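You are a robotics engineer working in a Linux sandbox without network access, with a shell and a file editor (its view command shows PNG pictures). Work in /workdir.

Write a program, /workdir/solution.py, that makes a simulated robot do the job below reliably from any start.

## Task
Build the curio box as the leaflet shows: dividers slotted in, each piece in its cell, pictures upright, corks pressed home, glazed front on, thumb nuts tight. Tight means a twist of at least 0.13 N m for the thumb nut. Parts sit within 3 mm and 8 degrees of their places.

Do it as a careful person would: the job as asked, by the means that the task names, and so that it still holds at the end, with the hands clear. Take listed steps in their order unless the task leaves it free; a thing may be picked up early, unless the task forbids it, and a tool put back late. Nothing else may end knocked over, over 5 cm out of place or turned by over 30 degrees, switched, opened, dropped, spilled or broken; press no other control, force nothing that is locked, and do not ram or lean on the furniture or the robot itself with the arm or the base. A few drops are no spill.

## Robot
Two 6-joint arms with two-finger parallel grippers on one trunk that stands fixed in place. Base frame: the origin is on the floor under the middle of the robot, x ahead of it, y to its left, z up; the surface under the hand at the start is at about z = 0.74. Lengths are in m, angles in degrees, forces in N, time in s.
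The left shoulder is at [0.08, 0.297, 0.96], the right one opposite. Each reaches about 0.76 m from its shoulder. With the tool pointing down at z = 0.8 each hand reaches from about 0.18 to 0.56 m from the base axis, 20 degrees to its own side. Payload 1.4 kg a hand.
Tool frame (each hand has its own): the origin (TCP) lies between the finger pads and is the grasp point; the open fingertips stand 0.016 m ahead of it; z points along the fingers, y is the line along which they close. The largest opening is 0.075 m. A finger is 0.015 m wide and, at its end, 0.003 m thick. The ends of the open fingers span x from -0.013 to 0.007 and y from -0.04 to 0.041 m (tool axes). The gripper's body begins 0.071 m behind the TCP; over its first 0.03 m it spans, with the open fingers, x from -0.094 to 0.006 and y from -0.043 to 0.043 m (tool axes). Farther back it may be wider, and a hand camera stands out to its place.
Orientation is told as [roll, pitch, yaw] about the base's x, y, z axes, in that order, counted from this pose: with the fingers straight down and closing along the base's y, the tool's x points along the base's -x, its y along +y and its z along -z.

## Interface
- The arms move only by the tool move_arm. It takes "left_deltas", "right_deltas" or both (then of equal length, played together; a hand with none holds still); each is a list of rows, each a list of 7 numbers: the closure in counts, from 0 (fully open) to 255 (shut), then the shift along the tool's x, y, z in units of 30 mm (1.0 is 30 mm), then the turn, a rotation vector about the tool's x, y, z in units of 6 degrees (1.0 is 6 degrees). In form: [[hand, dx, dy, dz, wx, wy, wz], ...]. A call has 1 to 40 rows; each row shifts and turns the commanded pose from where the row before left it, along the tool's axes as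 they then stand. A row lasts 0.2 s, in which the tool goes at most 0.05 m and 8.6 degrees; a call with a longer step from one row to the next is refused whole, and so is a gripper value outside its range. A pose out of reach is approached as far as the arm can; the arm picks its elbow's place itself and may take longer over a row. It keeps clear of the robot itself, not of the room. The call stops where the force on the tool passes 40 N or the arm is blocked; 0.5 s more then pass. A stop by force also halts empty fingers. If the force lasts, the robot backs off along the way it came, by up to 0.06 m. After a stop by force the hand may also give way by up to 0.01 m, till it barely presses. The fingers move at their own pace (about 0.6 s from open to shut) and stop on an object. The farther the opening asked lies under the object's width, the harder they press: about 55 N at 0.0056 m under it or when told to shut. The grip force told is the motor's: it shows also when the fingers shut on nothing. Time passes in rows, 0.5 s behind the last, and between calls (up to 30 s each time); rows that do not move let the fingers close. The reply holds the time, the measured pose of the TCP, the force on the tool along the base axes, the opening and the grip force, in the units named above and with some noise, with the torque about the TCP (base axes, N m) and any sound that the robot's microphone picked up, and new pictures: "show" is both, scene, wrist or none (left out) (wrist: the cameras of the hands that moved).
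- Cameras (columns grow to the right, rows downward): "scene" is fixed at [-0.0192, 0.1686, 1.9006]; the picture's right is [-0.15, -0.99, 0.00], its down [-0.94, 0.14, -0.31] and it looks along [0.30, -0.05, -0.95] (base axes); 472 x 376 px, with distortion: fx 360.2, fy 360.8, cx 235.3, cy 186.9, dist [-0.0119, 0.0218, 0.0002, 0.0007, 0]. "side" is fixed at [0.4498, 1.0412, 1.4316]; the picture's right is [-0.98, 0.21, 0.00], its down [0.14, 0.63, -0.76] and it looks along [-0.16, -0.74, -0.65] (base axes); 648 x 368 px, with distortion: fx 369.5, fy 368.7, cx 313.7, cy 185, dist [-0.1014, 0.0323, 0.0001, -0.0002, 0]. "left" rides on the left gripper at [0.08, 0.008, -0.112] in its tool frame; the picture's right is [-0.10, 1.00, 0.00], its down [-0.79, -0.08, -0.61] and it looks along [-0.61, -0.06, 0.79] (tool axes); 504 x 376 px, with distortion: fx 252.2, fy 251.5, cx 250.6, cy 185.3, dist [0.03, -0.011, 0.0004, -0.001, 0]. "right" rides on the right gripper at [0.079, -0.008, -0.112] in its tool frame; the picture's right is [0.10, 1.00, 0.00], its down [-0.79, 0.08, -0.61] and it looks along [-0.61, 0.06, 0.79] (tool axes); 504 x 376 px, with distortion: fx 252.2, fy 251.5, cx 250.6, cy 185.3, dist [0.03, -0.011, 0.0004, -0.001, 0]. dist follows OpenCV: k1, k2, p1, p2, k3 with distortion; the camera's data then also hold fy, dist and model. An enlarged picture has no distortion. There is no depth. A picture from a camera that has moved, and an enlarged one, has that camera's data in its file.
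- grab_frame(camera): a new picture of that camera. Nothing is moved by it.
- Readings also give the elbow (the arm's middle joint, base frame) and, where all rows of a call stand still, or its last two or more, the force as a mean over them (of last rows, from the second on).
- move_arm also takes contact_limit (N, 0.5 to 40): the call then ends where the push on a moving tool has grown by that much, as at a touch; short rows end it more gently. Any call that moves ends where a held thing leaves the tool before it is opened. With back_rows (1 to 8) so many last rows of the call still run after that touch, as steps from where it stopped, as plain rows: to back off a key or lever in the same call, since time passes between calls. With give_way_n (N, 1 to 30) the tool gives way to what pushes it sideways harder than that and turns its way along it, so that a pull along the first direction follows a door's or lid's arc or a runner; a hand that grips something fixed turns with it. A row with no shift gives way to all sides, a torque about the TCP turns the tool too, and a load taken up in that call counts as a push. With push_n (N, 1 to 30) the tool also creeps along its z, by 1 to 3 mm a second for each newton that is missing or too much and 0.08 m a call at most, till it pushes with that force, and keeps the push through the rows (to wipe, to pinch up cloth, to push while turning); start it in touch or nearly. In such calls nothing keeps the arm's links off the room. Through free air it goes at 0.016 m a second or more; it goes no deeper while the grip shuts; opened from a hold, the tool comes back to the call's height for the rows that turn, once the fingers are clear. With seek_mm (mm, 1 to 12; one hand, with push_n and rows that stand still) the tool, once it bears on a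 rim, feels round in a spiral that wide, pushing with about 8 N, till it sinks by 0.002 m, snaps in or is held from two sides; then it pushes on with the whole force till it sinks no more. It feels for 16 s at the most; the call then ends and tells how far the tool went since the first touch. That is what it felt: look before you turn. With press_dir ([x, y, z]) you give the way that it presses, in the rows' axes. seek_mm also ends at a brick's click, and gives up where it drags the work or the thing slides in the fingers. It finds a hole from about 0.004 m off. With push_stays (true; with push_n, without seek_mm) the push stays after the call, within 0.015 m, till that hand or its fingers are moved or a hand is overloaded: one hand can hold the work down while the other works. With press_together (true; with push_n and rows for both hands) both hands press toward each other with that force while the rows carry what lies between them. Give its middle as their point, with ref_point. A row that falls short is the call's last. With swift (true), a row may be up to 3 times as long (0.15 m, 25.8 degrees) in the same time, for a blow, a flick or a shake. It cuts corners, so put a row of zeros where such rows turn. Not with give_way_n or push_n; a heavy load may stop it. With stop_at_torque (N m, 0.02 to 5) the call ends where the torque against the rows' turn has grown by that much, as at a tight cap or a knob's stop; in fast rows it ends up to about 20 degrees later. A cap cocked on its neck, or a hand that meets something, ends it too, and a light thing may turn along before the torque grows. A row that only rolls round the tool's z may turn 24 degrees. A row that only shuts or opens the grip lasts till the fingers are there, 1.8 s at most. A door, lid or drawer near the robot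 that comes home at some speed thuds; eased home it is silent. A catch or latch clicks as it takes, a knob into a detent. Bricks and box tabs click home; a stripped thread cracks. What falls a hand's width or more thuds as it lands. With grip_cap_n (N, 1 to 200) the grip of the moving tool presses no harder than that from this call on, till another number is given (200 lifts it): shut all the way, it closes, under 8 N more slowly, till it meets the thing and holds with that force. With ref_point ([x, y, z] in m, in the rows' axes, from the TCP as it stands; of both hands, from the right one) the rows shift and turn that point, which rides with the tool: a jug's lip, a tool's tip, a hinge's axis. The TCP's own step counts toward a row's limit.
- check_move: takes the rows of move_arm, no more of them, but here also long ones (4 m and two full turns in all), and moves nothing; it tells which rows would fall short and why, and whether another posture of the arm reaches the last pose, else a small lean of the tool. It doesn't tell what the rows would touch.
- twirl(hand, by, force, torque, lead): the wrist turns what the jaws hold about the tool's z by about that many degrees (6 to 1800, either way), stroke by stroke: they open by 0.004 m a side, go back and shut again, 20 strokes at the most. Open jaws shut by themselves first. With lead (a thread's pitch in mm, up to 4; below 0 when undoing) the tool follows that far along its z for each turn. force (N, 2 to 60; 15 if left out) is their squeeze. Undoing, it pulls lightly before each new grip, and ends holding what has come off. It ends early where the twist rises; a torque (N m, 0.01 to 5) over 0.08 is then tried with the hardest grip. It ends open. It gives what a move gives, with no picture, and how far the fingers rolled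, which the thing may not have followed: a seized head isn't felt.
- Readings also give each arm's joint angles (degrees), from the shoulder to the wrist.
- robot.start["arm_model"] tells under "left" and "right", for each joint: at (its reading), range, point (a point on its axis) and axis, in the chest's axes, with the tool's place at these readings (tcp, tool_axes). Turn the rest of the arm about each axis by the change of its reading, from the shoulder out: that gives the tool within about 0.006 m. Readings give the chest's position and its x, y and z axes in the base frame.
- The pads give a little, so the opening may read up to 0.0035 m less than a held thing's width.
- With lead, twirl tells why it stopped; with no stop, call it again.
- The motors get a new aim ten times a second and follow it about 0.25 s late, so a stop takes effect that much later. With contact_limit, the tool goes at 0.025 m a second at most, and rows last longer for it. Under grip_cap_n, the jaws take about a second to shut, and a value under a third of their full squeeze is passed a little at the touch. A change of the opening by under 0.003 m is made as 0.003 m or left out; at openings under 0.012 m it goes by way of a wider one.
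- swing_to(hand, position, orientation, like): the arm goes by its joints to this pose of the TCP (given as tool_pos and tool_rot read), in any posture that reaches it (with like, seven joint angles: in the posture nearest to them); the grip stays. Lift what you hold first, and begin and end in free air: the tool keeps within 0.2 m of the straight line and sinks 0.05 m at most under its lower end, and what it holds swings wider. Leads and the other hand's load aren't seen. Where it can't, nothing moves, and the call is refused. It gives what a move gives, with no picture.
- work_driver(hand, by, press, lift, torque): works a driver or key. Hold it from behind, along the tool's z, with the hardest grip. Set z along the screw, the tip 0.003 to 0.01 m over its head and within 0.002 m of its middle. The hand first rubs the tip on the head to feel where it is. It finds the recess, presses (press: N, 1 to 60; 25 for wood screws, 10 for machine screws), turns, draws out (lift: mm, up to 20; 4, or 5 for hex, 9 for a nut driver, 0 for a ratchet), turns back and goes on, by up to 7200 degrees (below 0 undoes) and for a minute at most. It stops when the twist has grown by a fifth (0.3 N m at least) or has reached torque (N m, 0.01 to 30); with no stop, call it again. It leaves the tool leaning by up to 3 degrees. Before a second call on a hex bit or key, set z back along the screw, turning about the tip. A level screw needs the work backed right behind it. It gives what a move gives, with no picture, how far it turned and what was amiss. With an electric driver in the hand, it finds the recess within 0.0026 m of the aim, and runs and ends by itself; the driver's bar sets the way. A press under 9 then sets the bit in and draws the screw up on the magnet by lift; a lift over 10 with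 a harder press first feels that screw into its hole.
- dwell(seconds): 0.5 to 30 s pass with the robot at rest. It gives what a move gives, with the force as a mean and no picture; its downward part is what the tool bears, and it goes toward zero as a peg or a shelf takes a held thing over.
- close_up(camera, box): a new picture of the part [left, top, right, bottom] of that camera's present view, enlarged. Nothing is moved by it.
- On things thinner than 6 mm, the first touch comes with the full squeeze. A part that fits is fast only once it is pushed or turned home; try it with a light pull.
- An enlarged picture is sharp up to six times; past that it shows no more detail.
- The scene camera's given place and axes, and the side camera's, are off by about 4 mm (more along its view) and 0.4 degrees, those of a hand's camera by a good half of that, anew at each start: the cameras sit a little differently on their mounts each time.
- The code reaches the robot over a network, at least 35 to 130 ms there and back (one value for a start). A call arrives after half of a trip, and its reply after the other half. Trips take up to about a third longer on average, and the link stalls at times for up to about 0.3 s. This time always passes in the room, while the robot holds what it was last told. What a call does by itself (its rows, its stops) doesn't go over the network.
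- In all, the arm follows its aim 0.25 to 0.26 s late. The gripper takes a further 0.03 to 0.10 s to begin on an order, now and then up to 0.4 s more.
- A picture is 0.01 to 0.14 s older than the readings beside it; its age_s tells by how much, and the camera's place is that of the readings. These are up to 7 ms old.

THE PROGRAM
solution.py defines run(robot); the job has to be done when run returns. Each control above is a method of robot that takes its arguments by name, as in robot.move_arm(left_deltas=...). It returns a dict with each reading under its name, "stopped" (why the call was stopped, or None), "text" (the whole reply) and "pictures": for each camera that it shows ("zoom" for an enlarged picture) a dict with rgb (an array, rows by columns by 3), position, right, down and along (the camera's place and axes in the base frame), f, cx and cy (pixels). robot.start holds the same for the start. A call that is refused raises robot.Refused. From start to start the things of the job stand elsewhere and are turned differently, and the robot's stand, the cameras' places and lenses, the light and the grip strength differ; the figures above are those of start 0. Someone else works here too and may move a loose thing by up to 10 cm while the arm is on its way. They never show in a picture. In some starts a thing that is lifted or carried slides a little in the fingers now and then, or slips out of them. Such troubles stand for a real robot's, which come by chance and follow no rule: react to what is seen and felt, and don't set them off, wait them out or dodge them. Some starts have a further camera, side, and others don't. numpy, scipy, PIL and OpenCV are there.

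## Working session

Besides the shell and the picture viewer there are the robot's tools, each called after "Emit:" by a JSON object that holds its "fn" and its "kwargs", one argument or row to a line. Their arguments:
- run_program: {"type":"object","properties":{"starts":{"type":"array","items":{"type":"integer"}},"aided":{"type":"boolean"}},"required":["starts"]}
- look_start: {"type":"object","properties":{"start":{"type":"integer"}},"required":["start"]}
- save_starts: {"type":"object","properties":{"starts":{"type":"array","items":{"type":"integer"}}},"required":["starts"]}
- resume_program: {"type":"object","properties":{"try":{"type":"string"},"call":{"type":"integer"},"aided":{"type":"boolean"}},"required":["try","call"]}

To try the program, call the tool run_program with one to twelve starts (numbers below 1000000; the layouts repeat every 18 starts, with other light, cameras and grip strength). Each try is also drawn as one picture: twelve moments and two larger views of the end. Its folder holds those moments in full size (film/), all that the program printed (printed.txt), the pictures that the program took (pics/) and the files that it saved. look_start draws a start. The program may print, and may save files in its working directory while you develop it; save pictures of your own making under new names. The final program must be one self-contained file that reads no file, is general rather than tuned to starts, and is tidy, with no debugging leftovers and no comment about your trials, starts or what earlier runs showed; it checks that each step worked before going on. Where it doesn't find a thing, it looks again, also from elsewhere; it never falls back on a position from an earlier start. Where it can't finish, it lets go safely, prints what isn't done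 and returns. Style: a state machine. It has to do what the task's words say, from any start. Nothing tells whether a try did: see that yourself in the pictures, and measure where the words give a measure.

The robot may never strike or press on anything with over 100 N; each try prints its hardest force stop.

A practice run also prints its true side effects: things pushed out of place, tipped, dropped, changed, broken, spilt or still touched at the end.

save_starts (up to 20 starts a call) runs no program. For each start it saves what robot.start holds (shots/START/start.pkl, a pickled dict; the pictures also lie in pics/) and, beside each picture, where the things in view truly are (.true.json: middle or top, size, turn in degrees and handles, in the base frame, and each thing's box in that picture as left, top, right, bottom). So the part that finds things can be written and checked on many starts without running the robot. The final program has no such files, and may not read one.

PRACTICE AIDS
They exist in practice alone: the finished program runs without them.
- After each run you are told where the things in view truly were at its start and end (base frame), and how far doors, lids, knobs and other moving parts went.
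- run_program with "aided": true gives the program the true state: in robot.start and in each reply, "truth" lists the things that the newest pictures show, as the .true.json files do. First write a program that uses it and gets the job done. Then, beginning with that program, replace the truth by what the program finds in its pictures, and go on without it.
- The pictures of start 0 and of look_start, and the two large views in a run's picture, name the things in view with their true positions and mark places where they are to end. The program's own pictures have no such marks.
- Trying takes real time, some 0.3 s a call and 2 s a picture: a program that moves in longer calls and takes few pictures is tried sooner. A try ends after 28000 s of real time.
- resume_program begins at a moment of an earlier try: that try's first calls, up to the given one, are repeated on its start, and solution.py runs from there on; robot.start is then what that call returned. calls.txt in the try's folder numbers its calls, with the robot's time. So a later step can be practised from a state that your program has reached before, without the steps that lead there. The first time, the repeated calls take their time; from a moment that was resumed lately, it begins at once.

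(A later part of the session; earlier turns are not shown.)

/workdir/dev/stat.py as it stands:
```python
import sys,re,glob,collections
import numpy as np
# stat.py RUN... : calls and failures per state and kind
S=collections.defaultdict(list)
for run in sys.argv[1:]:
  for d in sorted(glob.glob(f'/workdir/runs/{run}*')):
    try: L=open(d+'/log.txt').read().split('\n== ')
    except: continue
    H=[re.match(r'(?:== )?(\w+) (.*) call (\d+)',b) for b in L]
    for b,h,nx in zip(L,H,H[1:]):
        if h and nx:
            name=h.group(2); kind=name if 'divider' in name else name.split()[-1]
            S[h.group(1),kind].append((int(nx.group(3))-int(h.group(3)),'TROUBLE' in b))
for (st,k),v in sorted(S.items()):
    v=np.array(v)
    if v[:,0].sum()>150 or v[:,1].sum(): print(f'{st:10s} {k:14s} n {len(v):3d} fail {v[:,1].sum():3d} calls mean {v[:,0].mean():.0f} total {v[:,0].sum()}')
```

Emit:
{"fn": "run_program", "kwargs": {
  "starts": [58,60,64,47,67,68,69,54,57,59,61,66],
  "aided": true
}}

```text
start 58: the program ran to its end; ended at 1957 s after 1754 calls; force stops 0; side effects: none; picture: runs/050_start58/film.png
truly, at the start (base frame, m): black curio case middle [0.522, 0.135, 0.769], turned -89.0 degrees; long divider middle [0.713, -0.172, 0.762], turned -83.0 degrees; short divider middle [0.669, -0.097, 0.762], turned -83.0 degrees; short divider middle [0.689, -0.256, 0.762], turned -83.0 degrees; short divider middle [0.645, -0.181, 0.762], turned -83.0 degrees; red pigment jar middle [0.411, 0.155, 0.751], turned 84.0 degrees; blue pigment jar middle [0.357, -0.145, 0.751], turned 59.0 degrees; green pigment jar middle [0.551, -0.33, 0.751], turned -77.0 degrees; red cotton reel middle [0.403, -0.264, 0.755], turned -17.0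 degrees; black cotton reel middle [0.539, -0.231, 0.755], turned -162.0 degrees; fish picture block middle [0.496, -0.063, 0.753], turned -65.0 degrees; bee picture block middle [0.786, -0.137, 0.753], turned 161.0 degrees; watch picture block middle [0.494, -0.152, 0.753], turned 55.0 degrees; glazed front middle [0.478, 0.522, 0.753], turned -91.0 degrees; cork stopper middle [0.559, -0.184, 0.748], turned -151.0 degrees; cork stopper middle [0.4, -0.058, 0.748], turned 110.0 degrees
truly, at the end (base frame, m): black curio case middle [0.522, 0.135, 0.769], turned -89.0 degrees; long divider middle [0.522, 0.135, 0.764], turned -89.0 degrees; short divider middle [0.522, 0.135, 0.764], turned -179.0 degrees; short divider middle [0.524, 0.071, 0.764], turned -179.0 degrees; short divider middle [0.521, 0.199, 0.764], turned -179.0 degrees; red pigment jar middle [0.489, 0.167, 0.758], turned 104.0 degrees; blue pigment jar middle [0.553, 0.232, 0.758], turned 120.0 degrees; green pigment jar middle [0.56, -0.33, 0.751], turned -30.0 degrees; red cotton reel middle [0.403, -0.264, 0.755], turned -17.0 degrees; black cotton reel middle [0.539, -0.231, 0.755], turned -162.0 degrees; fish picture block middle [0.496, -0.063, 0.753], turned -65.0 degrees; bee picture block middle [0.786, -0.137, 0.753], turned 161.0 degrees; watch picture block middle [0.494, -0.152, 0.753], turned 55.0 degrees; glazed front middle [0.478, 0.522, 0.753], turned -91.0 degrees; cork stopper middle [0.559, -0.184, 0.748], turned -151.0 degrees; cork stopper middle [0.4, -0.058, 0.748], turned 110.0 degrees
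green jar: the jaws haven't shut on it
green jar: it doesn't go in
green jar: it doesn't go in
green jar: it doesn't go in
green jar: it doesn't go in
green jar: it doesn't go in
green jar: it doesn't go in
green jar: it doesn't go in
green jar: it doesn't go in
green jar: it doesn't go in
green jar: it doesn't go in
Not done: green jar, cork, cork, cork, red reel, black reel, watch block, bee block, fish block, glazed front, thumb nut, thumb nut, thumb nut, thumb nut

start 60: the program ran to its end; ended at 1882 s after 1753 calls; force stops 1, the hardest at 40 N; side effects: none; picture: runs/050_start60/film.png
truly, at the start (base frame, m): black curio case middle [0.343, 0.214, 0.769], turned -85.0 degrees; long divider middle [0.501, -0.095, 0.762], turned -90.0 degrees; short divider middle [0.467, -0.015, 0.762], turned -90.0 degrees; short divider middle [0.467, -0.175, 0.762], turned -90.0 degrees; short divider middle [0.433, -0.095, 0.762], turned -90.0 degrees; red pigment jar middle [0.377, 0.028, 0.751], turned 142.0 degrees; blue pigment jar middle [0.327, -0.203, 0.751], turned 104.0 degrees; green pigment jar middle [0.327, -0.024, 0.751], turned 175.0 degrees; red cotton reel middle [0.241, -0.226, 0.755], turned -54.0 degrees; black cotton reel middle [0.279, -0.134, 0.755], turned -147.0 degrees; fish picture block middle [0.595, -0.055, 0.753], turned -6.0 degrees; bee picture block middle [0.224, -0.14, 0.753], turned -173.0 degrees; watch picture block middle [0.26, -0.014, 0.753], turned 81.0 degrees; glazed front middle [0.266, 0.565, 0.753], turned -92.0 degrees; cork stopper middle [0.224, 0.138, 0.748], turned 109.0 degrees; cork stopper middle [0.244, 0.035, 0.748], turned 34.0 degrees
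truly, at the end (base frame, m): black curio case middle [0.346, 0.218, 0.769], turned -84.0 degrees; long divider middle [0.346, 0.218, 0.764], turned -84.0 degrees; short divider middle [0.339, 0.281, 0.764], turned 7.0 degrees; short divider middle [0.353, 0.154, 0.764], turned -174.0 degrees; short divider middle [0.346, 0.217, 0.764], turned 6.0 degrees; red pigment jar middle [0.377, 0.028, 0.751], turned 142.0 degrees; blue pigment jar middle [0.327, -0.198, 0.751], turned 103.0 degrees; green pigment jar middle [0.327, -0.024, 0.751], turned 175.0 degrees; red cotton reel middle [0.241, -0.226, 0.755], turned -54.0 degrees; black cotton reel middle [0.279, -0.134, 0.755], turned -147.0 degrees; fish picture block middle [0.595, -0.055, 0.753], turned -6.0 degrees; bee picture block middle [0.224, -0.14, 0.753], turned -173.0 degrees; watch picture block middle [0.26, -0.014, 0.753], turned 81.0 degrees; glazed front middle [0.266, 0.565, 0.753], turned -92.0 degrees; cork stopper middle [0.224, 0.138, 0.748], turned 109.0 degrees; cork stopper middle [0.244, 0.035, 0.748], turned 34.0 degrees
blue jar: it doesn't go in
blue jar: it doesn't go in
blue jar: the left arm stopped: stopped in row 2 (left hand): the force on the tool passed its limit at 40 N (the readings are from after the stop); the commanded pose is now the measured one
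blue jar: it doesn't go in
blue jar: it doesn't go in
blue jar: it doesn't go in
blue jar: it doesn't go in
blue jar: it doesn't go in
blue jar: it doesn't go in
blue jar: it doesn't go in
blue jar: it doesn't go in
Not done: blue jar, red jar, green jar, cork, cork, cork, red reel, black reel, watch block, bee block, fish block, glazed front, thumb nut, thumb nut, thumb nut, thumb nut

start 64: the program ran to its end; ended at 2501 s after 2228 calls; force stops 0; side effects: none; picture: runs/050_start64/film.png
truly, at the start (base frame, m): black curio case middle [0.37, 0.099, 0.769], turned -90.0 degrees; long divider middle [0.551, -0.245, 0.762], turned -90.0 degrees; short divider middle [0.517, -0.165, 0.762], turned -90.0 degrees; short divider middle [0.517, -0.325, 0.762], turned -90.0 degrees; short divider middle [0.483, -0.245, 0.762], turned -90.0 degrees; red pigment jar middle [0.319, -0.108, 0.751], turned -110.0 degrees; blue pigment jar middle [0.608, -0.168, 0.751], turned 140.0 degrees; green pigment jar middle [0.379, -0.076, 0.751], turned 79.0 degrees; red cotton reel middle [0.238, -0.337, 0.755], turned 163.0 degrees; black cotton reel middle [0.628, -0.252, 0.755], turned -171.0 degrees; fish picture block middle [0.283, -0.431, 0.753], turned -95.0 degrees; bee picture block middle [0.363, -0.267, 0.753], turned -24.0 degrees; watch picture block middle [0.298, -0.271, 0.753], turned -77.0 degrees; glazed front middle [0.304, 0.406, 0.753], turned -93.0 degrees; cork stopper middle [0.254, 0.134, 0.748], turned -153.0 degrees; cork stopper middle [0.403, -0.121, 0.748], turned 175.0 degrees
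truly, at the end (base frame, m): black curio case middle [0.374, 0.101, 0.769], turned -90.0 degrees; long divider middle [0.374, 0.101, 0.764], turned -90.0 degrees; short divider middle [0.374, 0.165, 0.764], turned -180.0 degrees; short divider middle [0.374, 0.037, 0.764], turned -180.0 degrees; short divider middle [0.374, 0.101, 0.764], turned -180.0 degrees; red pigment jar middle [0.343, 0.132, 0.758], turned -36.0 degrees; blue pigment jar middle [0.406, 0.197, 0.758], turned -144.0 degrees; green pigment jar middle [0.406, 0.005, 0.758], turned 92.0 degrees; red cotton reel middle [0.406, 0.069, 0.761], turned 149.0 degrees; black cotton reel middle [0.342, 0.005, 0.761], turned -81.0 degrees; fish picture block middle [0.341, 0.068, 0.759], turned -90.0 degrees; bee picture block middle [0.406, 0.133, 0.759], turned -90.0 degrees; watch picture block middle [0.342, 0.197, 0.759], turned -90.0 degrees; glazed front middle [0.375, 0.102, 0.796], turned 90.0 degrees; cork stopper middle [0.406, 0.197, 0.772], turned -91.0 degrees; cork stopper middle [0.343, 0.132, 0.772], turned -141.0 degrees
The curio box is built.

start 47: the program ran to its end; ended at 915 s after 765 calls; force stops 0; side effects: none; picture: runs/050_start47/film.png
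truly, at the start (base frame, m): black curio case middle [0.384, 0.129, 0.769], turned -91.0 degrees; long divider middle [0.561, -0.233, 0.762], turned -89.0 degrees; short divider middle [0.526, -0.154, 0.762], turned -89.0 degrees; short divider middle [0.528, -0.314, 0.762], turned -89.0 degrees; short divider middle [0.493, -0.234, 0.762], turned -89.0 degrees; red pigment jar middle [0.263, 0.266, 0.751], turned -52.0 degrees; blue pigment jar middle [0.397, -0.352, 0.751], turned 60.0 degrees; green pigment jar middle [0.384, -0.082, 0.751], turned -3.0 degrees; red cotton reel middle [0.301, -0.177, 0.755], turned -61.0 degrees; black cotton reel middle [0.423, -0.294, 0.755], turned 72.0 degrees; fish picture block middle [0.435, -0.056, 0.753], turned -177.0 degrees; bee picture block middle [0.328, -0.247, 0.753], turned 150.0 degrees; watch picture block middle [0.266, 0.019, 0.753], turned -80.0 degrees; glazed front middle [0.318, 0.461, 0.753], turned -84.0 degrees; cork stopper middle [0.249, 0.17, 0.748], turned 129.0 degrees; cork stopper middle [0.383, -0.163, 0.748], turned -6.0 degrees
truly, at the end (base frame, m): black curio case middle [0.384, 0.129, 0.769], turned -91.0 degrees; long divider middle [0.384, 0.129, 0.764], turned -91.0 degrees; short divider middle [0.386, 0.193, 0.764], turned 179.0 degrees; short divider middle [0.383, 0.066, 0.764], turned -1.0 degrees; short divider middle [0.384, 0.129, 0.764], turned 179.0 degrees; green pigment jar middle [0.415, 0.033, 0.758], turned 42.0 degrees; red cotton reel middle [0.416, 0.096, 0.761], turned -2.0 degrees; black cotton reel middle [0.35, 0.035, 0.761], turned 163.0 degrees; fish picture block middle [0.435, -0.056, 0.753], turned -177.0 degrees; bee picture block middle [0.328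, -0.247, 0.753], turned 150.0 degrees; watch picture block middle [0.266, 0.019, 0.753], turned -80.0 degrees; glazed front middle [0.318, 0.461, 0.753], turned -84.0 degrees; cork stopper middle [0.419, 0.225, 0.772], turned 145.0 degrees; cork stopper middle [0.415, 0.033, 0.772], turned 21.0 degrees; cork stopper middle [0.354, 0.162, 0.772], turned 103.0 degrees; thumb nut middle [0.496, 0.552, 0.746], turned -77.0 degrees
watch block: it is out of reach
watch block: it is out of reach
watch block: it is out of reach
Not done: watch block, bee block, fish block, glazed front, thumb nut, thumb nut, thumb nut, thumb nut

start 67: the program ran to its end; ended at 1345 s after 1081 calls; force stops 0; side effects: none; picture: runs/050_start67/film.png
truly, at the start (base frame, m): black curio case middle [0.356, 0.094, 0.769], turned 89.0 degrees; long divider middle [0.469, -0.264, 0.762], turned -91.0 degrees; short divider middle [0.437, -0.183, 0.762], turned -91.0 degrees; short divider middle [0.433, -0.343, 0.762], turned -91.0 degrees; short divider middle [0.401, -0.262, 0.762], turned -91.0 degrees; red pigment jar middle [0.227, -0.252, 0.751], turned -71.0 degrees; blue pigment jar middle [0.193, 0.077, 0.751], turned 59.0 degrees; green pigment jar middle [0.195, -0.312, 0.751], turned -144.0 degrees; red cotton reel middle [0.296, -0.207, 0.755], turned -125.0 degrees; black cotton reel middle [0.539, -0.253, 0.755], turned -1.0 degrees; fish picture block middle [0.326, -0.109, 0.753], turned 56.0 degrees; bee picture block middle [0.278, -0.329, 0.753], turned -49.0 degrees; watch picture block middle [0.579, -0.169, 0.753], turned 68.0 degrees; glazed front middle [0.267, 0.403, 0.753], turned -93.0 degrees; cork stopper middle [0.233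, -0.049, 0.748], turned -78.0 degrees; cork stopper middle [0.224, -0.097, 0.748], turned 15.0 degrees
truly, at the end (base frame, m): black curio case middle [0.356, 0.094, 0.769], turned 89.0 degrees; long divider middle [0.356, 0.094, 0.764], turned -91.0 degrees; short divider middle [0.357, 0.158, 0.764], turned 179.0 degrees; short divider middle [0.356, 0.094, 0.764], turned -1.0 degrees; short divider middle [0.355, 0.03, 0.764], turned 179.0 degrees; red pigment jar middle [0.388, 0.062, 0.758], turned -163.0 degrees; green pigment jar middle [0.327, 0.191, 0.758], turned -53.0 degrees; red cotton reel middle [0.324, 0.127, 0.761], turned -98.0 degrees; black cotton reel middle [0.389, 0.19, 0.761], turned 87.0 degrees; fish picture block middle [0.326, -0.109, 0.753], turned 56.0 degrees; bee picture block middle [0.278, -0.329, 0.753], turned -49.0 degrees; watch picture block middle [0.579, -0.169, 0.753], turned 68.0 degrees; glazed front middle [0.267, 0.403, 0.753], turned -93.0 degrees; cork stopper middle [0.327, 0.191, 0.772], turned -20.0 degrees; cork stopper middle [0.323, -0.001, 0.772], turned -1.0 degrees; cork stopper middle [0.388, 0.062, 0.772], turned 12.0 degrees
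Not done: watch block, bee block, fish block, glazed front, thumb nut, thumb nut, thumb nut, thumb nut

start 68: the program ran to its end; ended at 2438 s after 2244 calls; force stops 0; side effects: none; picture: runs/050_start68/film.png
truly, at the start (base frame, m): black curio case middle [0.436, 0.075, 0.769], turned 99.0 degrees; long divider middle [0.598, -0.294, 0.762], turned -91.0 degrees; short divider middle [0.566, -0.213, 0.762], turned -91.0 degrees; short divider middle [0.563, -0.373, 0.762], turned -91.0 degrees; short divider middle [0.53, -0.293, 0.762], turned -91.0 degrees; red pigment jar middle [0.398, -0.16, 0.751], turned -144.0 degrees; blue pigment jar middle [0.302, 0.078, 0.751], turned -151.0 degrees; green pigment jar middle [0.386, -0.416, 0.751], turned -27.0 degrees; red cotton reel middle [0.419, -0.216, 0.755], turned -43.0 degrees; black cotton reel middle [0.295, -0.32, 0.755], turned 39.0 degrees; fish picture block middle [0.371, -0.299, 0.753], turned 15.0 degrees; bee picture block middle [0.291, -0.221, 0.753], turned -157.0 degrees; watch picture block middle [0.427, -0.29, 0.753], turned -83.0 degrees; glazed front middle [0.395, 0.434, 0.753], turned -88.0 degrees; cork stopper middle [0.355, -0.215, 0.748], turned 101.0 degrees; cork stopper middle [0.298, -0.014, 0.748], turned -52.0 degrees
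truly, at the end (base frame, m): black curio case middle [0.438, 0.07, 0.769], turned 100.0 degrees; long divider middle [0.438, 0.07, 0.764], turned -80.0 degrees; short divider middle [0.449, 0.007, 0.764], turned -170.0 degrees; short divider middle [0.438, 0.07, 0.764], turned -170.0 degrees; short divider middle [0.428, 0.133, 0.764], turned -170.0 degrees; red pigment jar middle [0.476, 0.044, 0.758], turned -179.0 degrees; blue pigment jar middle [0.423, -0.03, 0.758], turned 145.0 degrees; green pigment jar middle [0.391, 0.16, 0.758], turned 146.0 degrees; red cotton reel middle [0.402, 0.097, 0.761], turned -33.0 degrees; black cotton reel middle [0.455, 0.17, 0.761], turned 51.0 degrees; fish picture block middle [0.465, 0.107, 0.759], turned 100.0 degrees; bee picture block middle [0.413, 0.034, 0.759], turned 100.0 degrees; watch picture block middle [0.487, -0.019, 0.759], turned 100.0 degrees; glazed front middle [0.44, 0.069, 0.796], turned 100.0 degrees; cork stopper middle [0.423, -0.03, 0.772], turned 125.0 degrees; cork stopper middle [0.476, 0.044, 0.772], turned -10.0 degrees
The curio box is built.

start 69: the program ran to its end; ended at 1036 s after 984 calls; force stops 0; side effects: none; picture: runs/050_start69/film.png
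truly, at the start (base frame, m): black curio case middle [0.416, 0.081, 0.769], turned -99.0 degrees; long divider middle [0.59, -0.3, 0.762], turned -87.0 degrees; short divider middle [0.553, -0.222, 0.762], turned -87.0 degrees; short divider middle [0.56, -0.382, 0.762], turned -87.0 degrees; short divider middle [0.522, -0.303, 0.762], turned -87.0 degrees; red pigment jar middle [0.354, -0.27, 0.751], turned 24.0 degrees; blue pigment jar middle [0.651, -0.148, 0.751], turned 75.0 degrees; green pigment jar middle [0.43, -0.442, 0.751], turned -26.0 degrees; red cotton reel middle [0.292, -0.328, 0.755], turned -157.0 degrees; black cotton reel middle [0.444, -0.286, 0.755], turned -115.0 degrees; fish picture block middle [0.427, -0.179, 0.753], turned 80.0 degrees; bee picture block middle [0.668, -0.218, 0.753], turned 126.0 degrees; watch picture block middle [0.366, -0.181, 0.753], turned 177.0 degrees; glazed front middle [0.348, 0.433, 0.753], turned -91.0 degrees; cork stopper middle [0.283, 0.049, 0.748], turned 145.0 degrees; cork stopper middle [0.286, -0.45, 0.748], turned -180.0 degrees
truly, at the end (base frame, m): black curio case middle [0.416, 0.081, 0.769], turned -99.0 degrees; long divider middle [0.416, 0.082, 0.764], turned 81.0 degrees; short divider middle [0.406, 0.018, 0.764], turned 171.0 degrees; short divider middle [0.426, 0.145, 0.764], turned -9.0 degrees; short divider middle [0.416, 0.082, 0.764], turned -9.0 degrees; red pigment jar middle [0.389, 0.119, 0.758], turned 105.0 degrees; blue pigment jar middle [0.462, 0.172, 0.758], turned 140.0 degrees; green pigment jar middle [0.434, -0.018, 0.758], turned 85.0 degrees; red cotton reel middle [0.443, 0.046, 0.761], turned -31.0 degrees; black cotton reel middle [0.37, -0.008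, 0.761], turned -122.0 degrees; fish picture block middle [0.427, -0.179, 0.753], turned 80.0 degrees; bee picture block middle [0.668, -0.218, 0.753], turned 126.0 degrees; watch picture block middle [0.366, -0.181, 0.753], turned 177.0 degrees; glazed front middle [0.348, 0.433, 0.753], turned -91.0 degrees; cork stopper middle [0.462, 0.172, 0.772], turned 168.0 degrees; cork stopper middle [0.434, -0.018, 0.772], turned -98.0 degrees
Not done: watch block, bee block, fish block, glazed front, thumb nut, thumb nut, thumb nut, thumb nut

start 54: the program ran to its end; ended at 1559 s after 1429 calls; force stops 0; side effects: none; picture: runs/050_start54/film.png
truly, at the start (base frame, m): black curio case middle [0.34, 0.237, 0.769], turned -96.0 degrees; long divider middle [0.501, -0.095, 0.762], turned -90.0 degrees; short divider middle [0.467, -0.015, 0.762], turned -90.0 degrees; short divider middle [0.467, -0.175, 0.762], turned -90.0 degrees; short divider middle [0.433, -0.095, 0.762], turned -90.0 degrees; red pigment jar middle [0.199, 0.138, 0.751], turned -116.0 degrees; blue pigment jar middle [0.271, -0.177, 0.751], turned -17.0 degrees; green pigment jar middle [0.292, -0.305, 0.751], turned -122.0 degrees; red cotton reel middle [0.189, 0.007, 0.755], turned 137.0 degrees; black cotton reel middle [0.343, -0.164, 0.755], turned -175.0 degrees; fish picture block middle [0.322, 0.033, 0.753], turned -164.0 degrees; bee picture block middle [0.585, -0.002, 0.753], turned 110.0 degrees; watch picture block middle [0.367, -0.059, 0.753], turned -81.0 degrees; glazed front middle [0.285, 0.56, 0.753], turned -90.0 degrees; cork stopper middle [0.211, 0.083, 0.748], turned -7.0 degrees; cork stopper middle [0.204, 0.272, 0.748], turned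 49.0 degrees
truly, at the end (base frame, m): black curio case middle [0.34, 0.237, 0.769], turned -96.0 degrees; long divider middle [0.34, 0.237, 0.764], turned -96.0 degrees; short divider middle [0.347, 0.301, 0.764], turned -6.0 degrees; short divider middle [0.333, 0.174, 0.764], turned 174.0 degrees; short divider middle [0.34, 0.237, 0.764], turned -6.0 degrees; red pigment jar middle [0.313, 0.273, 0.758], turned -62.0 degrees; blue pigment jar middle [0.383, 0.33, 0.758], turned 52.0 degrees; green pigment jar middle [0.362, 0.139, 0.758], turned 24.0 degrees; red cotton reel middle [0.187, 0.008, 0.755], turned 137.0 degrees; black cotton reel middle [0.343, -0.164, 0.755], turned -175.0 degrees; fish picture block middle [0.322, 0.033, 0.753], turned -164.0 degrees; bee picture block middle [0.585, -0.002, 0.753], turned 110.0 degrees; watch picture block middle [0.367, -0.059, 0.753], turned -81.0 degrees; glazed front middle [0.285, 0.56, 0.753], turned -90.0 degrees; cork stopper middle [0.313, 0.273, 0.772], turned 15.0 degrees; cork stopper middle [0.204, 0.272, 0.748], turned 49.0 degrees
cork: it doesn't go in
cork: it doesn't go in
cork: it doesn't go in
cork: it doesn't go in
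cork: it doesn't go in
cork: it doesn't go in
cork: it doesn't go in
cork: it doesn't go in
cork: it doesn't go in
cork: it doesn't go in
cork: it doesn't go in
Not done: cork, red reel, black reel, watch block, bee block, fish block, glazed front, thumb nut, thumb nut, thumb nut, thumb nut

start 57: the program ran to its end; ended at 1342 s after 1230 calls; force stops 0; side effects: none; picture: runs/050_start57/film.png
truly, at the start (base frame, m): black curio case middle [0.453, 0.036, 0.769], turned -97.0 degrees; long divider middle [0.645, -0.341, 0.762], turned -90.0 degrees; short divider middle [0.611, -0.261, 0.762], turned -90.0 degrees; short divider middle [0.611, -0.421, 0.762], turned -90.0 degrees; short divider middle [0.577, -0.342, 0.762], turned -90.0 degrees; red pigment jar middle [0.383, -0.154, 0.751], turned 0.0 degrees; blue pigment jar middle [0.438, -0.166, 0.751], turned -58.0 degrees; green pigment jar middle [0.451, -0.406, 0.751], turned 170.0 degrees; red cotton reel middle [0.497, -0.222, 0.755], turned -67.0 degrees; black cotton reel middle [0.493, -0.154, 0.755], turned 38.0 degrees; fish picture block middle [0.723, -0.283, 0.753], turned -20.0 degrees; bee picture block middle [0.426, -0.33, 0.753], turned 118.0 degrees; watch picture block middle [0.484, -0.348, 0.753], turned -178.0 degrees; glazed front middle [0.426, 0.37, 0.753], turned -92.0 degrees; cork stopper middle [0.386, -0.21, 0.748], turned 67.0 degrees; cork stopper middle [0.328, -0.079, 0.748], turned -18.0 degrees
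truly, at the end (base frame, m): black curio case middle [0.475, -0.031, 0.769], turned -106.0 degrees; long divider middle [0.522, -0.1, 0.784], turned 54.0 degrees; short divider middle [0.492, 0.031, 0.764], turned -16.0 degrees; short divider middle [0.475, -0.031, 0.764], turned -16.0 degrees; short divider middle [0.523, 0.046, 0.772], turned -12.0 degrees; red pigment jar middle [0.382, -0.159, 0.751], turned -1.0 degrees; blue pigment jar middle [0.435, -0.175, 0.751], turned -62.0 degrees; green pigment jar middle [0.451, -0.406, 0.751], turned 170.0 degrees; red cotton reel middle [0.497, -0.222, 0.755], turned -67.0 degrees; black cotton reel middle [0.49, -0.189, 0.755], turned 24.0 degrees; fish picture block middle [0.723, -0.283, 0.753], turned -20.0 degrees; bee picture block middle [0.426, -0.33, 0.753], turned 118.0 degrees; watch picture block middle [0.484, -0.348, 0.753], turned -178.0 degrees; glazed front middle [0.426, 0.37, 0.753], turned -92.0 degrees; cork stopper middle [0.386, -0.21, 0.748], turned 67.0 degrees; cork stopper middle [0.328, -0.079, 0.748], turned -18.0 degrees
short divider: it doesn't go in
short divider: it doesn't go in
short divider: it doesn't go in
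short divider: it doesn't go in
short divider: it doesn't go in
short divider: it isn't in its place
short divider: it doesn't go in
Not done: short divider, blue jar, red jar, green jar, cork, cork, cork, red reel, black reel, watch block, bee block, fish block, glazed front, thumb nut, thumb nut, thumb nut, thumb nut

start 59: the program ran to its end; ended at 2530 s after 2339 calls; force stops 0; side effects: none; picture: runs/050_start59/film.png
truly, at the start (base frame, m): black curio case middle [0.498, 0.091, 0.769], turned -90.0 degrees; long divider middle [0.642, -0.26, 0.762], turned -89.0 degrees; short divider middle [0.606, -0.181, 0.762], turned -89.0 degrees; short divider middle [0.609, -0.341, 0.762], turned -89.0 degrees; short divider middle [0.574, -0.261, 0.762], turned -89.0 degrees; red pigment jar middle [0.461, -0.345, 0.751], turned 47.0 degrees; blue pigment jar middle [0.362, 0.075, 0.751], turned 46.0 degrees; green pigment jar middle [0.751, -0.175, 0.751], turned -155.0 degrees; red cotton reel middle [0.39, -0.249, 0.755], turned 129.0 degrees; black cotton reel middle [0.362, -0.371, 0.755], turned -178.0 degrees; fish picture block middle [0.359, -0.009, 0.753], turned 78.0 degrees; bee picture block middle [0.7, -0.367, 0.753], turned -109.0 degrees; watch picture block middle [0.467, -0.428, 0.753], turned -23.0 degrees; glazed front middle [0.431, 0.418, 0.753], turned -91.0 degrees; cork stopper middle [0.444, -0.096, 0.748], turned -72.0 degrees; cork stopper middle [0.384, -0.316, 0.748], turned -100.0 degrees
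truly, at the end (base frame, m): black curio case middle [0.495, 0.095, 0.769], turned -89.0 degrees; long divider middle [0.495, 0.095, 0.764], turned -89.0 degrees; short divider middle [0.496, 0.031, 0.764], turned -179.0 degrees; short divider middle [0.495, 0.095, 0.764], turned -179.0 degrees; short divider middle [0.494, 0.159, 0.764], turned -179.0 degrees; red pigment jar middle [0.463, 0.127, 0.758], turned 152.0 degrees; blue pigment jar middle [0.527, 0.191, 0.758], turned 91.0 degrees; green pigment jar middle [0.529, 0.0, 0.758], turned -114.0 degrees; red cotton reel middle [0.527, 0.064, 0.761], turned 174.0 degrees; black cotton reel middle [0.464, -0.001, 0.761], turned -148.0 degrees; fish picture block middle [0.464, 0.062, 0.759], turned -89.0 degrees; bee picture block middle [0.527, 0.127, 0.759], turned -89.0 degrees; watch picture block middle [0.462, 0.19, 0.759], turned -89.0 degrees; glazed front middle [0.495, 0.095, 0.796], turned 91.0 degrees; cork stopper middle [0.527, 0.191, 0.772], turned -59.0 degrees; cork stopper middle [0.529, 0.0, 0.772], turned -20.0 degrees
glazed front: the left arm stopped: stopped in row 5 (left hand): the held thing left the tool; the commanded pose is now the measured one
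The curio box is built.

start 61: the program ran to its end; ended at 2858 s after 2513 calls; force stops 0; side effects: none; picture: runs/050_start61/film.png
truly, at the start (base frame, m): black curio case middle [0.479, 0.217, 0.769], turned -95.0 degrees; long divider middle [0.655, -0.14, 0.762], turned -90.0 degrees; short divider middle [0.621, -0.06, 0.762], turned -90.0 degrees; short divider middle [0.622, -0.22, 0.762], turned -90.0 degrees; short divider middle [0.587, -0.14, 0.762], turned -90.0 degrees; red pigment jar middle [0.365, -0.069, 0.751], turned 28.0 degrees; blue pigment jar middle [0.346, -0.127, 0.751], turned 101.0 degrees; green pigment jar middle [0.44, -0.015, 0.751], turned -49.0 degrees; red cotton reel middle [0.358, -0.227, 0.755], turned 104.0 degrees; black cotton reel middle [0.341, -0.177, 0.755], turned 132.0 degrees; fish picture block middle [0.518, -0.024, 0.753], turned -41.0 degrees; bee picture block middle [0.423, -0.16, 0.753], turned 23.0 degrees; watch picture block middle [0.414, -0.299, 0.753], turned 20.0 degrees; glazed front middle [0.422, 0.538, 0.753], turned -84.0 degrees; cork stopper middle [0.513, -0.256, 0.748], turned 47.0 degrees; cork stopper middle [0.351, 0.342, 0.748], turned 38.0 degrees
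truly, at the end (base frame, m): black curio case middle [0.466, 0.22, 0.769], turned -96.0 degrees; long divider middle [0.466, 0.22, 0.764], turned -96.0 degrees; short divider middle [0.459, 0.156, 0.764], turned 173.0 degrees; short divider middle [0.467, 0.22, 0.764], turned 174.0 degrees; short divider middle [0.474, 0.284, 0.764], turned 174.0 degrees; red pigment jar middle [0.438, 0.255, 0.758], turned 82.0 degrees; blue pigment jar middle [0.509, 0.313, 0.758], turned 170.0 degrees; red cotton reel middle [0.495, 0.185, 0.761], turned 173.0 degrees; black cotton reel middle [0.424, 0.128, 0.761], turned -159.0 degrees; fish picture block middle [0.431, 0.192, 0.759], turned -96.0 degrees; bee picture block middle [0.501, 0.249, 0.759], turned -96.0 degrees; watch picture block middle [0.446, 0.319, 0.759], turned -96.0 degrees; glazed front middle [0.466, 0.221, 0.796], turned 83.0 degrees; cork stopper middle [0.487, 0.122, 0.772], turned 99.0 degrees; cork stopper middle [0.509, 0.313, 0.772], turned 30.0 degrees; cork stopper middle [0.438, 0.255, 0.772], turned 157.0 degrees
The curio box is built.

start 66: the program ran to its end; ended at 2961 s after 2679 calls; force stops 0; side effects: none; picture: runs/050_start66/film.png
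truly, at the start (base frame, m): black curio case middle [0.482, 0.132, 0.769], turned -93.0 degrees; long divider middle [0.66, -0.22, 0.762], turned -88.0 degrees; short divider middle [0.624, -0.141, 0.762], turned -88.0 degrees; short divider middle [0.629, -0.301, 0.762], turned -88.0 degrees; short divider middle [0.592, -0.222, 0.762], turned -88.0 degrees; red pigment jar middle [0.416, -0.267, 0.751], turned 21.0 degrees; blue pigment jar middle [0.342, 0.013, 0.751], turned 167.0 degrees; green pigment jar middle [0.401, -0.188, 0.751], turned -118.0 degrees; red cotton reel middle [0.445, -0.322, 0.755], turned -151.0 degrees; black cotton reel middle [0.528, -0.104, 0.755], turned 174.0 degrees; fish picture block middle [0.353, -0.093, 0.753], turned -146.0 degrees; bee picture block middle [0.755, -0.199, 0.753], turned -73.0 degrees; watch picture block middle [0.417, -0.386, 0.753], turned 102.0 degrees; glazed front middle [0.423, 0.454, 0.753], turned -88.0 degrees; cork stopper middle [0.355, 0.109, 0.748], turned -152.0 degrees; cork stopper middle [0.351, -0.216, 0.748], turned -36.0 degrees
truly, at the end (base frame, m): black curio case middle [0.471, 0.135, 0.769], turned -92.0 degrees; long divider middle [0.472, 0.135, 0.764], turned -92.0 degrees; short divider middle [0.469, 0.072, 0.764], turned 178.0 degrees; short divider middle [0.472, 0.135, 0.764], turned 178.0 degrees; short divider middle [0.474, 0.2, 0.764], turned 178.0 degrees; red pigment jar middle [0.441, 0.169, 0.758], turned 64.0 degrees; blue pigment jar middle [0.508, 0.23, 0.758], turned -135.0 degrees; green pigment jar middle [0.5, 0.039, 0.758], turned -167.0 degrees; red cotton reel middle [0.502, 0.103, 0.761], turned -109.0 degrees; black cotton reel middle [0.435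, 0.041, 0.761], turned -129.0 degrees; fish picture block middle [0.439, 0.105, 0.759], turned -92.0 degrees; bee picture block middle [0.505, 0.166, 0.759], turned -92.0 degrees; watch picture block middle [0.443, 0.233, 0.759], turned -91.0 degrees; glazed front middle [0.471, 0.136, 0.796], turned 88.0 degrees; cork stopper middle [0.508, 0.23, 0.772], turned -124.0 degrees; cork stopper middle [0.5, 0.039, 0.772], turned 29.0 degrees
watch block: it doesn't go in
watch block: it doesn't go in
watch block: it doesn't go in
The curio box is built.
```

```bash
cd /workdir; python3 dev/stat.py 050; for s in 67 69 47; do echo "--- $s"; grep -n "^== " runs/050_start$s/log.txt | tail -22 | cut -c1-70 | head -8; done; grep -v "head pan" runs/050_start69/log.txt | tail -32 | cut -c1-200
```

```text
approach   block          n  45 fail   0 calls mean 5 total 219
approach   jar            n  40 fail   0 calls mean 4 total 180
approach   short divider  n  47 fail   0 calls mean 4 total 180
calibrate  long divider   n  12 fail   0 calls mean 34 total 405
check      short divider  n  36 fail   1 calls mean 1 total 40
grip       block          n  27 fail   0 calls mean 10 total 282
grip       cork           n  27 fail   0 calls mean 10 total 259
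grip       jar            n  38 fail   1 calls mean 10 total 364
grip       nut            n  20 fail   0 calls mean 10 total 203
grip       reel           n  17 fail   0 calls mean 10 total 171
grip       short divider  n  40 fail   0 calls mean 8 total 316
insert     block          n  18 fail   3 calls mean 32 total 579
insert     cork           n  37 fail  11 calls mean 36 total 1336
insert     front          n   6 fail   1 calls mean 30 total 180
insert     jar            n  50 fail  21 calls mean 62 total 3113
insert     long divider   n  12 fail   0 calls mean 56 total 669
insert     nut            n  20 fail   0 calls mean 34 total 685
insert     reel           n  16 fail   0 calls mean 21 total 340
insert     short divider  n  46 fail   6 calls mean 60 total 2764
press      cork           n  26 fail   0 calls mean 15 total 397
search     block          n  10 fail   0 calls mean 22 total 220
start_nut  nut            n  20 fail   0 calls mean 286 total 5718
survey     block          n  25 fail   0 calls mean 15 total 387
survey     long divider   n  12 fail   0 calls mean 15 total 183
--- 67
563:== survey watch block call 857 t 1007 cpu 113 mem 260
566:== choose watch block call 874 t 1010 cpu 116 mem 260
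568:== approach watch block call 875 t 1010 cpu 116 mem 260
571:== survey watch block call 879 t 1022 cpu 117 mem 260
574:== search watch block call 896 t 1028 cpu 120 mem 260
599:== choose watch block call 924 t 1117 cpu 136 mem 260
600:== survey watch block call 924 t 1117 cpu 136 mem 260
603:== choose watch block call 941 t 1120 cpu 139 mem 260
--- 69
518:== survey watch block call 800 t 847 cpu 77 mem 260
521:== choose watch block call 817 t 850 cpu 80 mem 260
523:== approach watch block call 818 t 850 cpu 81 mem 260
526:== survey watch block call 821 t 863 cpu 81 mem 260
529:== search watch block call 838 t 869 cpu 84 mem 260
545:== choose watch block call 854 t 902 cpu 86 mem 260
546:== survey watch block call 854 t 902 cpu 86 mem 260
549:== choose watch block call 871 t 906 cpu 89 mem 260
--- 47
435:== check red reel call 671 t 723 cpu 142 mem 248
438:== choose red reel call 673 t 723 cpu 142 mem 248
440:== approach black reel call 674 t 723 cpu 143 mem 248
444:== grip black reel call 679 t 733 cpu 143 mem 248
449:== insert black reel call 688 t 739 cpu 144 mem 248
457:== check black reel call 704 t 756 cpu 145 mem 248
460:== choose black reel call 706 t 756 cpu 146 mem 248
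462:== approach watch block call 707 t 756 cpu 147 mem 248
== approach watch block call 926 t 961 cpu 98 mem 260
  locate watch block {watch block: 0.49, bee block: 0.10, fish block: 0.25} [0.0 15.0 0.0 | 0.0 0.0 0.0]
    kept k/0929_locate
== survey watch block call 929 t 974 cpu 98 mem 260
find_case 0.82 0.90 [1.2 0.3 -0.0 | 0.0 -0.0 -0.0] [-0.0 0.0 -0.0 | 0.0 -0.0 -0.0]
assign 6 (watch block) [0.6 1.0 1.0]
== search watch block call 946 t 980 cpu 101 mem 260
  search [663.8 -95.6 752.0] 8
    kept k/0949_search
assign 0 (watch block) [0.6]
  search [480.0 -40.0 752.0] 6
    kept k/0952_search
assign 0 (watch block) [0.6]
  search [506.3 142.5 752.0] 4
    kept k/0955_search
assign 0 (watch block) [0.6]
  search [530.0 -450.0 752.0] 3
    kept k/0958_search
assign 0 (watch block) [0.6]
  search [690.0 375.0 752.0] 3
    kept k/0962_search
assign 0 (watch block) [0.6]
== choose watch block call 962 t 1013 cpu 103 mem 260
== survey watch block call 962 t 1013 cpu 103 mem 260
find_case 0.82 0.90 [1.2 0.3 -0.0 | 0.0 -0.0 0.0] [-0.0 -0.0 -0.0 | 0.0 -0.0 0.0]
assign 7 () [0.8 1.0 1.0]
== choose watch block call 979 t 1017 cpu 106 mem 260
  route [367.5 -183.3] (5.95 insert left 30.00 -0.00 -0.00 [397.7 178.6])
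== approach watch block call 980 t 1017 cpu 106 mem 260
  locate watch block {watch block: 0.48, bee block: 0.10, fish block: 0.25} [0.0 15.0 0.0 | 0.0 0.0 0.0]
    kept k/0983_locate
== finish watch block call 983 t 1030 cpu 106 mem 260
```

```bash
cd /workdir; cat src/p7*.py
```

```text
# ---------------------------------------------------------------------------------------------
# Finding things on the mat

BENCH = np.array([[0.12, -0.66], [0.88, 0.84]])


def tint(colour, mat=MAT):
    """How a colour differs from the mat's: two shares of hue and a lesser one of brightness."""
    r, g, b = np.moveaxis(np.log((colour + 25.0) / (np.asarray(mat) + 25.0)), -1, 0)
    return np.stack([r - g, b - g, 0.4 * (r + g + b) / 3], -1).astype(np.float32)


def mat_colour(colours):
    """Of the hues that many of these colours have, the greenest is the mat's."""
    colours = colours[colours.max(-1) > 60]
    if len(colours) < 100:
        return np.array(MAT, float)
    hues = np.clip(np.round(tint(colours)[:, :2] / 0.01), -60, 60).astype(int) + 60
    counts = cv2.GaussianBlur(np.histogram2d(*hues.T, bins=np.arange(122))[0], (0, 0), 1.5)
    modes = np.argwhere((counts == cv2.dilate(counts, np.ones((7, 7)))) & (counts > 0.2 * counts.max()))
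    return np.median(colours[norm(hues - modes[modes.sum(1).argmin()]) < 4], axis=0)


class Overview:
    """The tints that one camera sees over a part of the table, as a map in the plane of the small parts."""
    CELL, LEVEL = 1.5 * MM, TABLE_Z + 12 * MM

    def __init__(self, pictures, area, hiding=()):
        self.pictures, self.eye = pictures, pictures[0].pose[:3, 3]
        x, y = np.meshgrid(*(np.arange(low, high, self.CELL) for low, high in area.T), indexing="ij")
        self.points = np.dstack([x, y, 0 * x + self.LEVEL])
        whole = pictures[0].sample(pictures[0].pixels(self.points))
        self.seen, colour = pictures[0].inside(pictures[0].pixels(self.points)), whole.copy()
        for tile in pictures[1:]:
            pixels = tile.pixels(self.points)
            inside = tile.inside(pixels, 1) & self.seen
            if inside.sum() > 100:
                values = tile.sample(pixels)[inside]
                colour[inside] = values * np.median((whole[inside] + 1) / (values + 1), axis=0)
        self.hide(hiding)
        tints = tint(colour * MAT / mat_colour(colour[self.seen][::5]))
        plain = (self.seen & (norm(tints[..., :2]) < 0.06) & (abs(tints[..., 2]) < 0.2)).astype(np.float32)
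        sums = cv2.blur(np.dstack([tints * plain[..., None], plain]), (75, 75))
        self.tints = tints - sums[..., :3] / (sums[..., 3:] + 0.03)
        self.bare = self.seen & (norm(self.tints * [1, 1, 0.4]) < 0.07)

    def outline(self):
        """Points around the mat, which goes on behind the edge of the robot's plate."""
        points = self.points[cv2.erode(self.bare.astype(np.uint8), np.ones((13, 13))) > 0]
        if len(points) < 100:
            raise Trouble("the mat isn't seen")
        points = np.vstack([points, points[points[:, 0] < 0.24] * [0, 1, 1] + [0.156, 0, 0]])
        return points[ConvexHull(points[:, :2]).vertices]

    def keep_to(self, outline):
        """Leaves out what lies beyond an outline, and returns its inside."""
        inside = cv2.fillConvexPoly(np.zeros(self.seen.shape, np.uint8), self.cell(outline)[:, ::-1].astype(np.int32), 1)
        self.seen &= cv2.dilate(inside, np.ones((13, 13))) > 0
        return inside

    def hide(self, bodies, margin=2):
        """Leaves out what these bodies cover."""
        covered = np.zeros(self.seen.shape, np.uint8)
        for corners in (apply(pose, solid.corners()) for pose, solids in bodies for solid in solids):
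            reach = (self.LEVEL - self.eye[2]) / np.minimum(corners[:, 2:] - self.eye[2], -5 * MM)
            cells = self.cell(self.eye + (corners - self.eye) * reach)
            cv2.fillConvexPoly(covered, cv2.convexHull(cells[:, ::-1].astype(np.int32)), 1)
        self.seen = self.seen & (cv2.dilate(covered, np.ones((2 * margin + 1,) * 2)) == 0)

    def cell(self, points):
        return np.round((points[..., :2] - self.points[0, 0, :2]) / self.CELL).astype(int)

    def share(self, mask, point):
        """How much of a small patch around the point, as the camera sees it, the mask holds."""
        i, j = np.clip(self.cell(self.eye + (point - self.eye) * (self.LEVEL - self.eye[2]) / (point - self.eye)[2]),
                       4, np.subtract(mask.shape, 5))
        return mask[i - 4:i + 5, j - 4:j + 5].mean()

    def render(self, pose, solids, step):
        """The model's tints on a patch of the map, where it covers it, and the patch's first cell."""
        corners = apply(pose, np.vstack([solid.corners() for solid in solids]))
        cells = self.cell(self.eye + (corners - self.eye) * (self.LEVEL - self.eye[2]) / (corners[:, 2:] - self.eye[2]))
        first = cells.min(0) - 3 * step
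        x, y = np.meshgrid(*(self.points[0, 0, k] + np.arange(first[k], cells[:, k].max() + 4 * step, step) * self.CELL
                             for k in range(2)), indexing="ij")
        rays = np.c_[x.ravel(), y.ravel(), 0 * x.ravel() + self.LEVEL] - self.eye
        colour = cast([(pose, solids)], self.eye, rays)[0].reshape(*x.shape, 3)
        cover = cv2.dilate(np.isfinite(colour[..., 0]).astype(np.float32), np.ones((5, 5)))
        return cv2.GaussianBlur(np.nan_to_num(tint(colour)), (0, 0), 0.6), cover, first

    def match(self, pose, solids, reach, step=1):
        """Slides the model up to `reach`. Gives its best likeness to the map, up to 1, and its pose there."""
        (model, cover, first), slide = self.render(pose, solids, step), int(reach / self.CELL / step)
        rows, columns = (first[k] + np.arange(-slide, model.shape[k] + slide) * step for k in range(2))
        i, j = np.ix_(np.clip(rows, 0, self.seen.shape[0] - 1), np.clip(columns, 0, self.seen.shape[1] - 1))
        known = (self.seen[i, j] & (i == rows[:, None]) & (j == columns)).astype(np.float32)
        tints = self.tints[i, j] * known[..., None]
        if solids is LEAFLET:
            tints, model = (known * ~self.bare[i, j])[..., None], np.minimum(norm(model) / 0.1, 1)[..., None]
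        common, own, other = (cv2.matchTemplate(a, b, cv2.TM_CCORR) for a, b in (
            (tints, model), (0.3 + 0.7 * known, (model**2).sum(-1)), ((tints**2).sum(-1), cover)))
        likeness = 2 * common / (own + other + 1e-6)
        best = np.array(np.unravel_index(likeness.argmax(), likeness.shape))
        return float(likeness.max()), shifted(pose, np.r_[(best - slide) * step * self.CELL, 0])

    def best(self, poses, solids, reach, step=1):
        return max((self.match(pose, solids, reach, step) for pose in poses), key=lambda match: match[0])

    def find_large(self, solids, before=None):
        """The likeness and the pose of a large thing. Of its two ways round, it keeps the one that it had `before`."""
        middle, yaw = self.points.mean((0, 1)), 0.0 if before is None else yaw_of(before)
        pose = self.best([on_table(*middle[:2], yaw + wrap(k * 10 * DEG, np.pi)) for k in range(18)], solids, 0.75, 4)[1]
        flips = (0, np.pi) if before is None else (0,)
        pose = self.best([pose @ at(yaw=flip + a * DEG) for flip in flips for a in (-4, 0, 4)], solids, 0.05, 3)[1]
        return self.best([pose @ at(yaw=a * DEG) for a in (-2, -1, 0, 1, 2)], solids, 0.012, 2)

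    def find_small(self, models):
        """For each spot on the mat that is as large as a part, the likeness and the pose of each model."""
        foreign = ~self.bare & self.seen
        foreign = cv2.morphologyEx(foreign.astype(np.uint8), cv2.MORPH_CLOSE, np.ones((3, 3)))
        depth = cv2.GaussianBlur(cv2.distanceTransform(foreign, cv2.DIST_L2, 5), (0, 0), 2) * self.CELL
        spots = []
        for i, j in np.argwhere((depth > 3.5 * MM) & (depth == cv2.dilate(depth, np.ones((15, 15))))):
            here, spot = on_table(*self.points[i, j, :2]), {}
            for name, solids in models.items():
                spot[name] = self.match(here, solids, 12 * MM)
                if "block" in name and depth[i, j] > 7 * MM and spot[name][0] > 0.4:
                    pose = self.best([spot[name][1] @ at(yaw=a) for a in ROUND[:12]], solids, 5 * MM)[1]
                    likeness, pose = self.best([pose @ at(yaw=a * DEG) for a in range(-6, 7, 3)], solids, 3 * MM)
                    tile = min(self.pictures[1:] or self.pictures, key=lambda tile: np.abs(tile.pixels(pose[:3, 3]) / tile.size - 0.5).max())
                    drawn, pose = read_block(tile, pose, name)
                    spot[name] = likeness - 0.17 * (drawn < 0.62), pose
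                elif "block" in name:
                    spot[name] = 0.0, here
            spots.append((*max(spot.values(), key=lambda match: match[0]), spot))
        spots.sort(key=lambda spot: -spot[0])
        return [spot for k, (likeness, pose, spot) in enumerate(spots)
                if likeness > 0.55 and all(gap_xy(pose, better[1]) > 19 * MM for better in spots[:k])]


def scan(robot, camera, whole, area):
    """A fixed camera's picture, followed by close-ups that cover the area at about a pixel a millimetre."""
    x, y = np.meshgrid(*(np.arange(low, high, 0.02) for low, high in area.T))
    points = np.c_[x.ravel(), y.ravel(), 0 * x.ravel() + TABLE_Z]
    pixels = whole.pixels(points)
    pixels = pixels[whole.inside(pixels)]
    size = whole.size / np.clip(norm(points.mean(0) - whole.pose[:3, 3]) / whole.focal[0] / MM, 1, 6)
    pictures = [whole]
    if len(pixels):
        low, span = pixels.min(0), np.ptp(pixels, axis=0)
        counts = np.maximum(np.ceil(span / (0.92 * size)), 1)
        for index in np.unique(np.minimum((pixels - low) // ((span + 1) / counts), counts - 1), axis=0):
            corner = np.clip(low + (index + 0.5) * span / counts - size / 2, 0, whole.size - size)
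            pictures.append(enlarged(robot, camera, whole, corner, corner + size))
    return pictures


def read_block(picture, pose, name):
    """Which way the drawing on a block's top lies: how well it matches at best, and the block's pose for that."""
    drawing = np.array([[float(digit) for digit in row] for row in DRAWINGS[name.split()[0]].split()], np.float32)
    drawing = cv2.resize(drawing, None, fx=2, fy=2, interpolation=cv2.INTER_CUBIC)
    x, y = np.meshgrid(np.arange(-14.5, 15) * 1.25, np.arange(18.5, -19, -1) * 1.25)
    options = []
    for turn in np.add.outer([0, 90, 180, 270], [-6, 0, 6]).ravel() * DEG:
        turned = pose @ at(yaw=turn)
        blue = picture.sample(picture.pixels(apply(turned, np.dstack([x, y, 0 * x + 26]) * MM)))[..., 2]
        likeness = cv2.matchTemplate(cv2.GaussianBlur(blue, (0, 0), 0.7), drawing, cv2.TM_CCOEFF_NORMED)
        row, column = np.unravel_index(likeness.argmax(), likeness.shape)
        options.append((float(likeness.max()), turned @ at((column - 5) * 1.25 * MM, (5 - row) * 1.25 * MM)))
    return max(options, key=lambda option: option[0])
```

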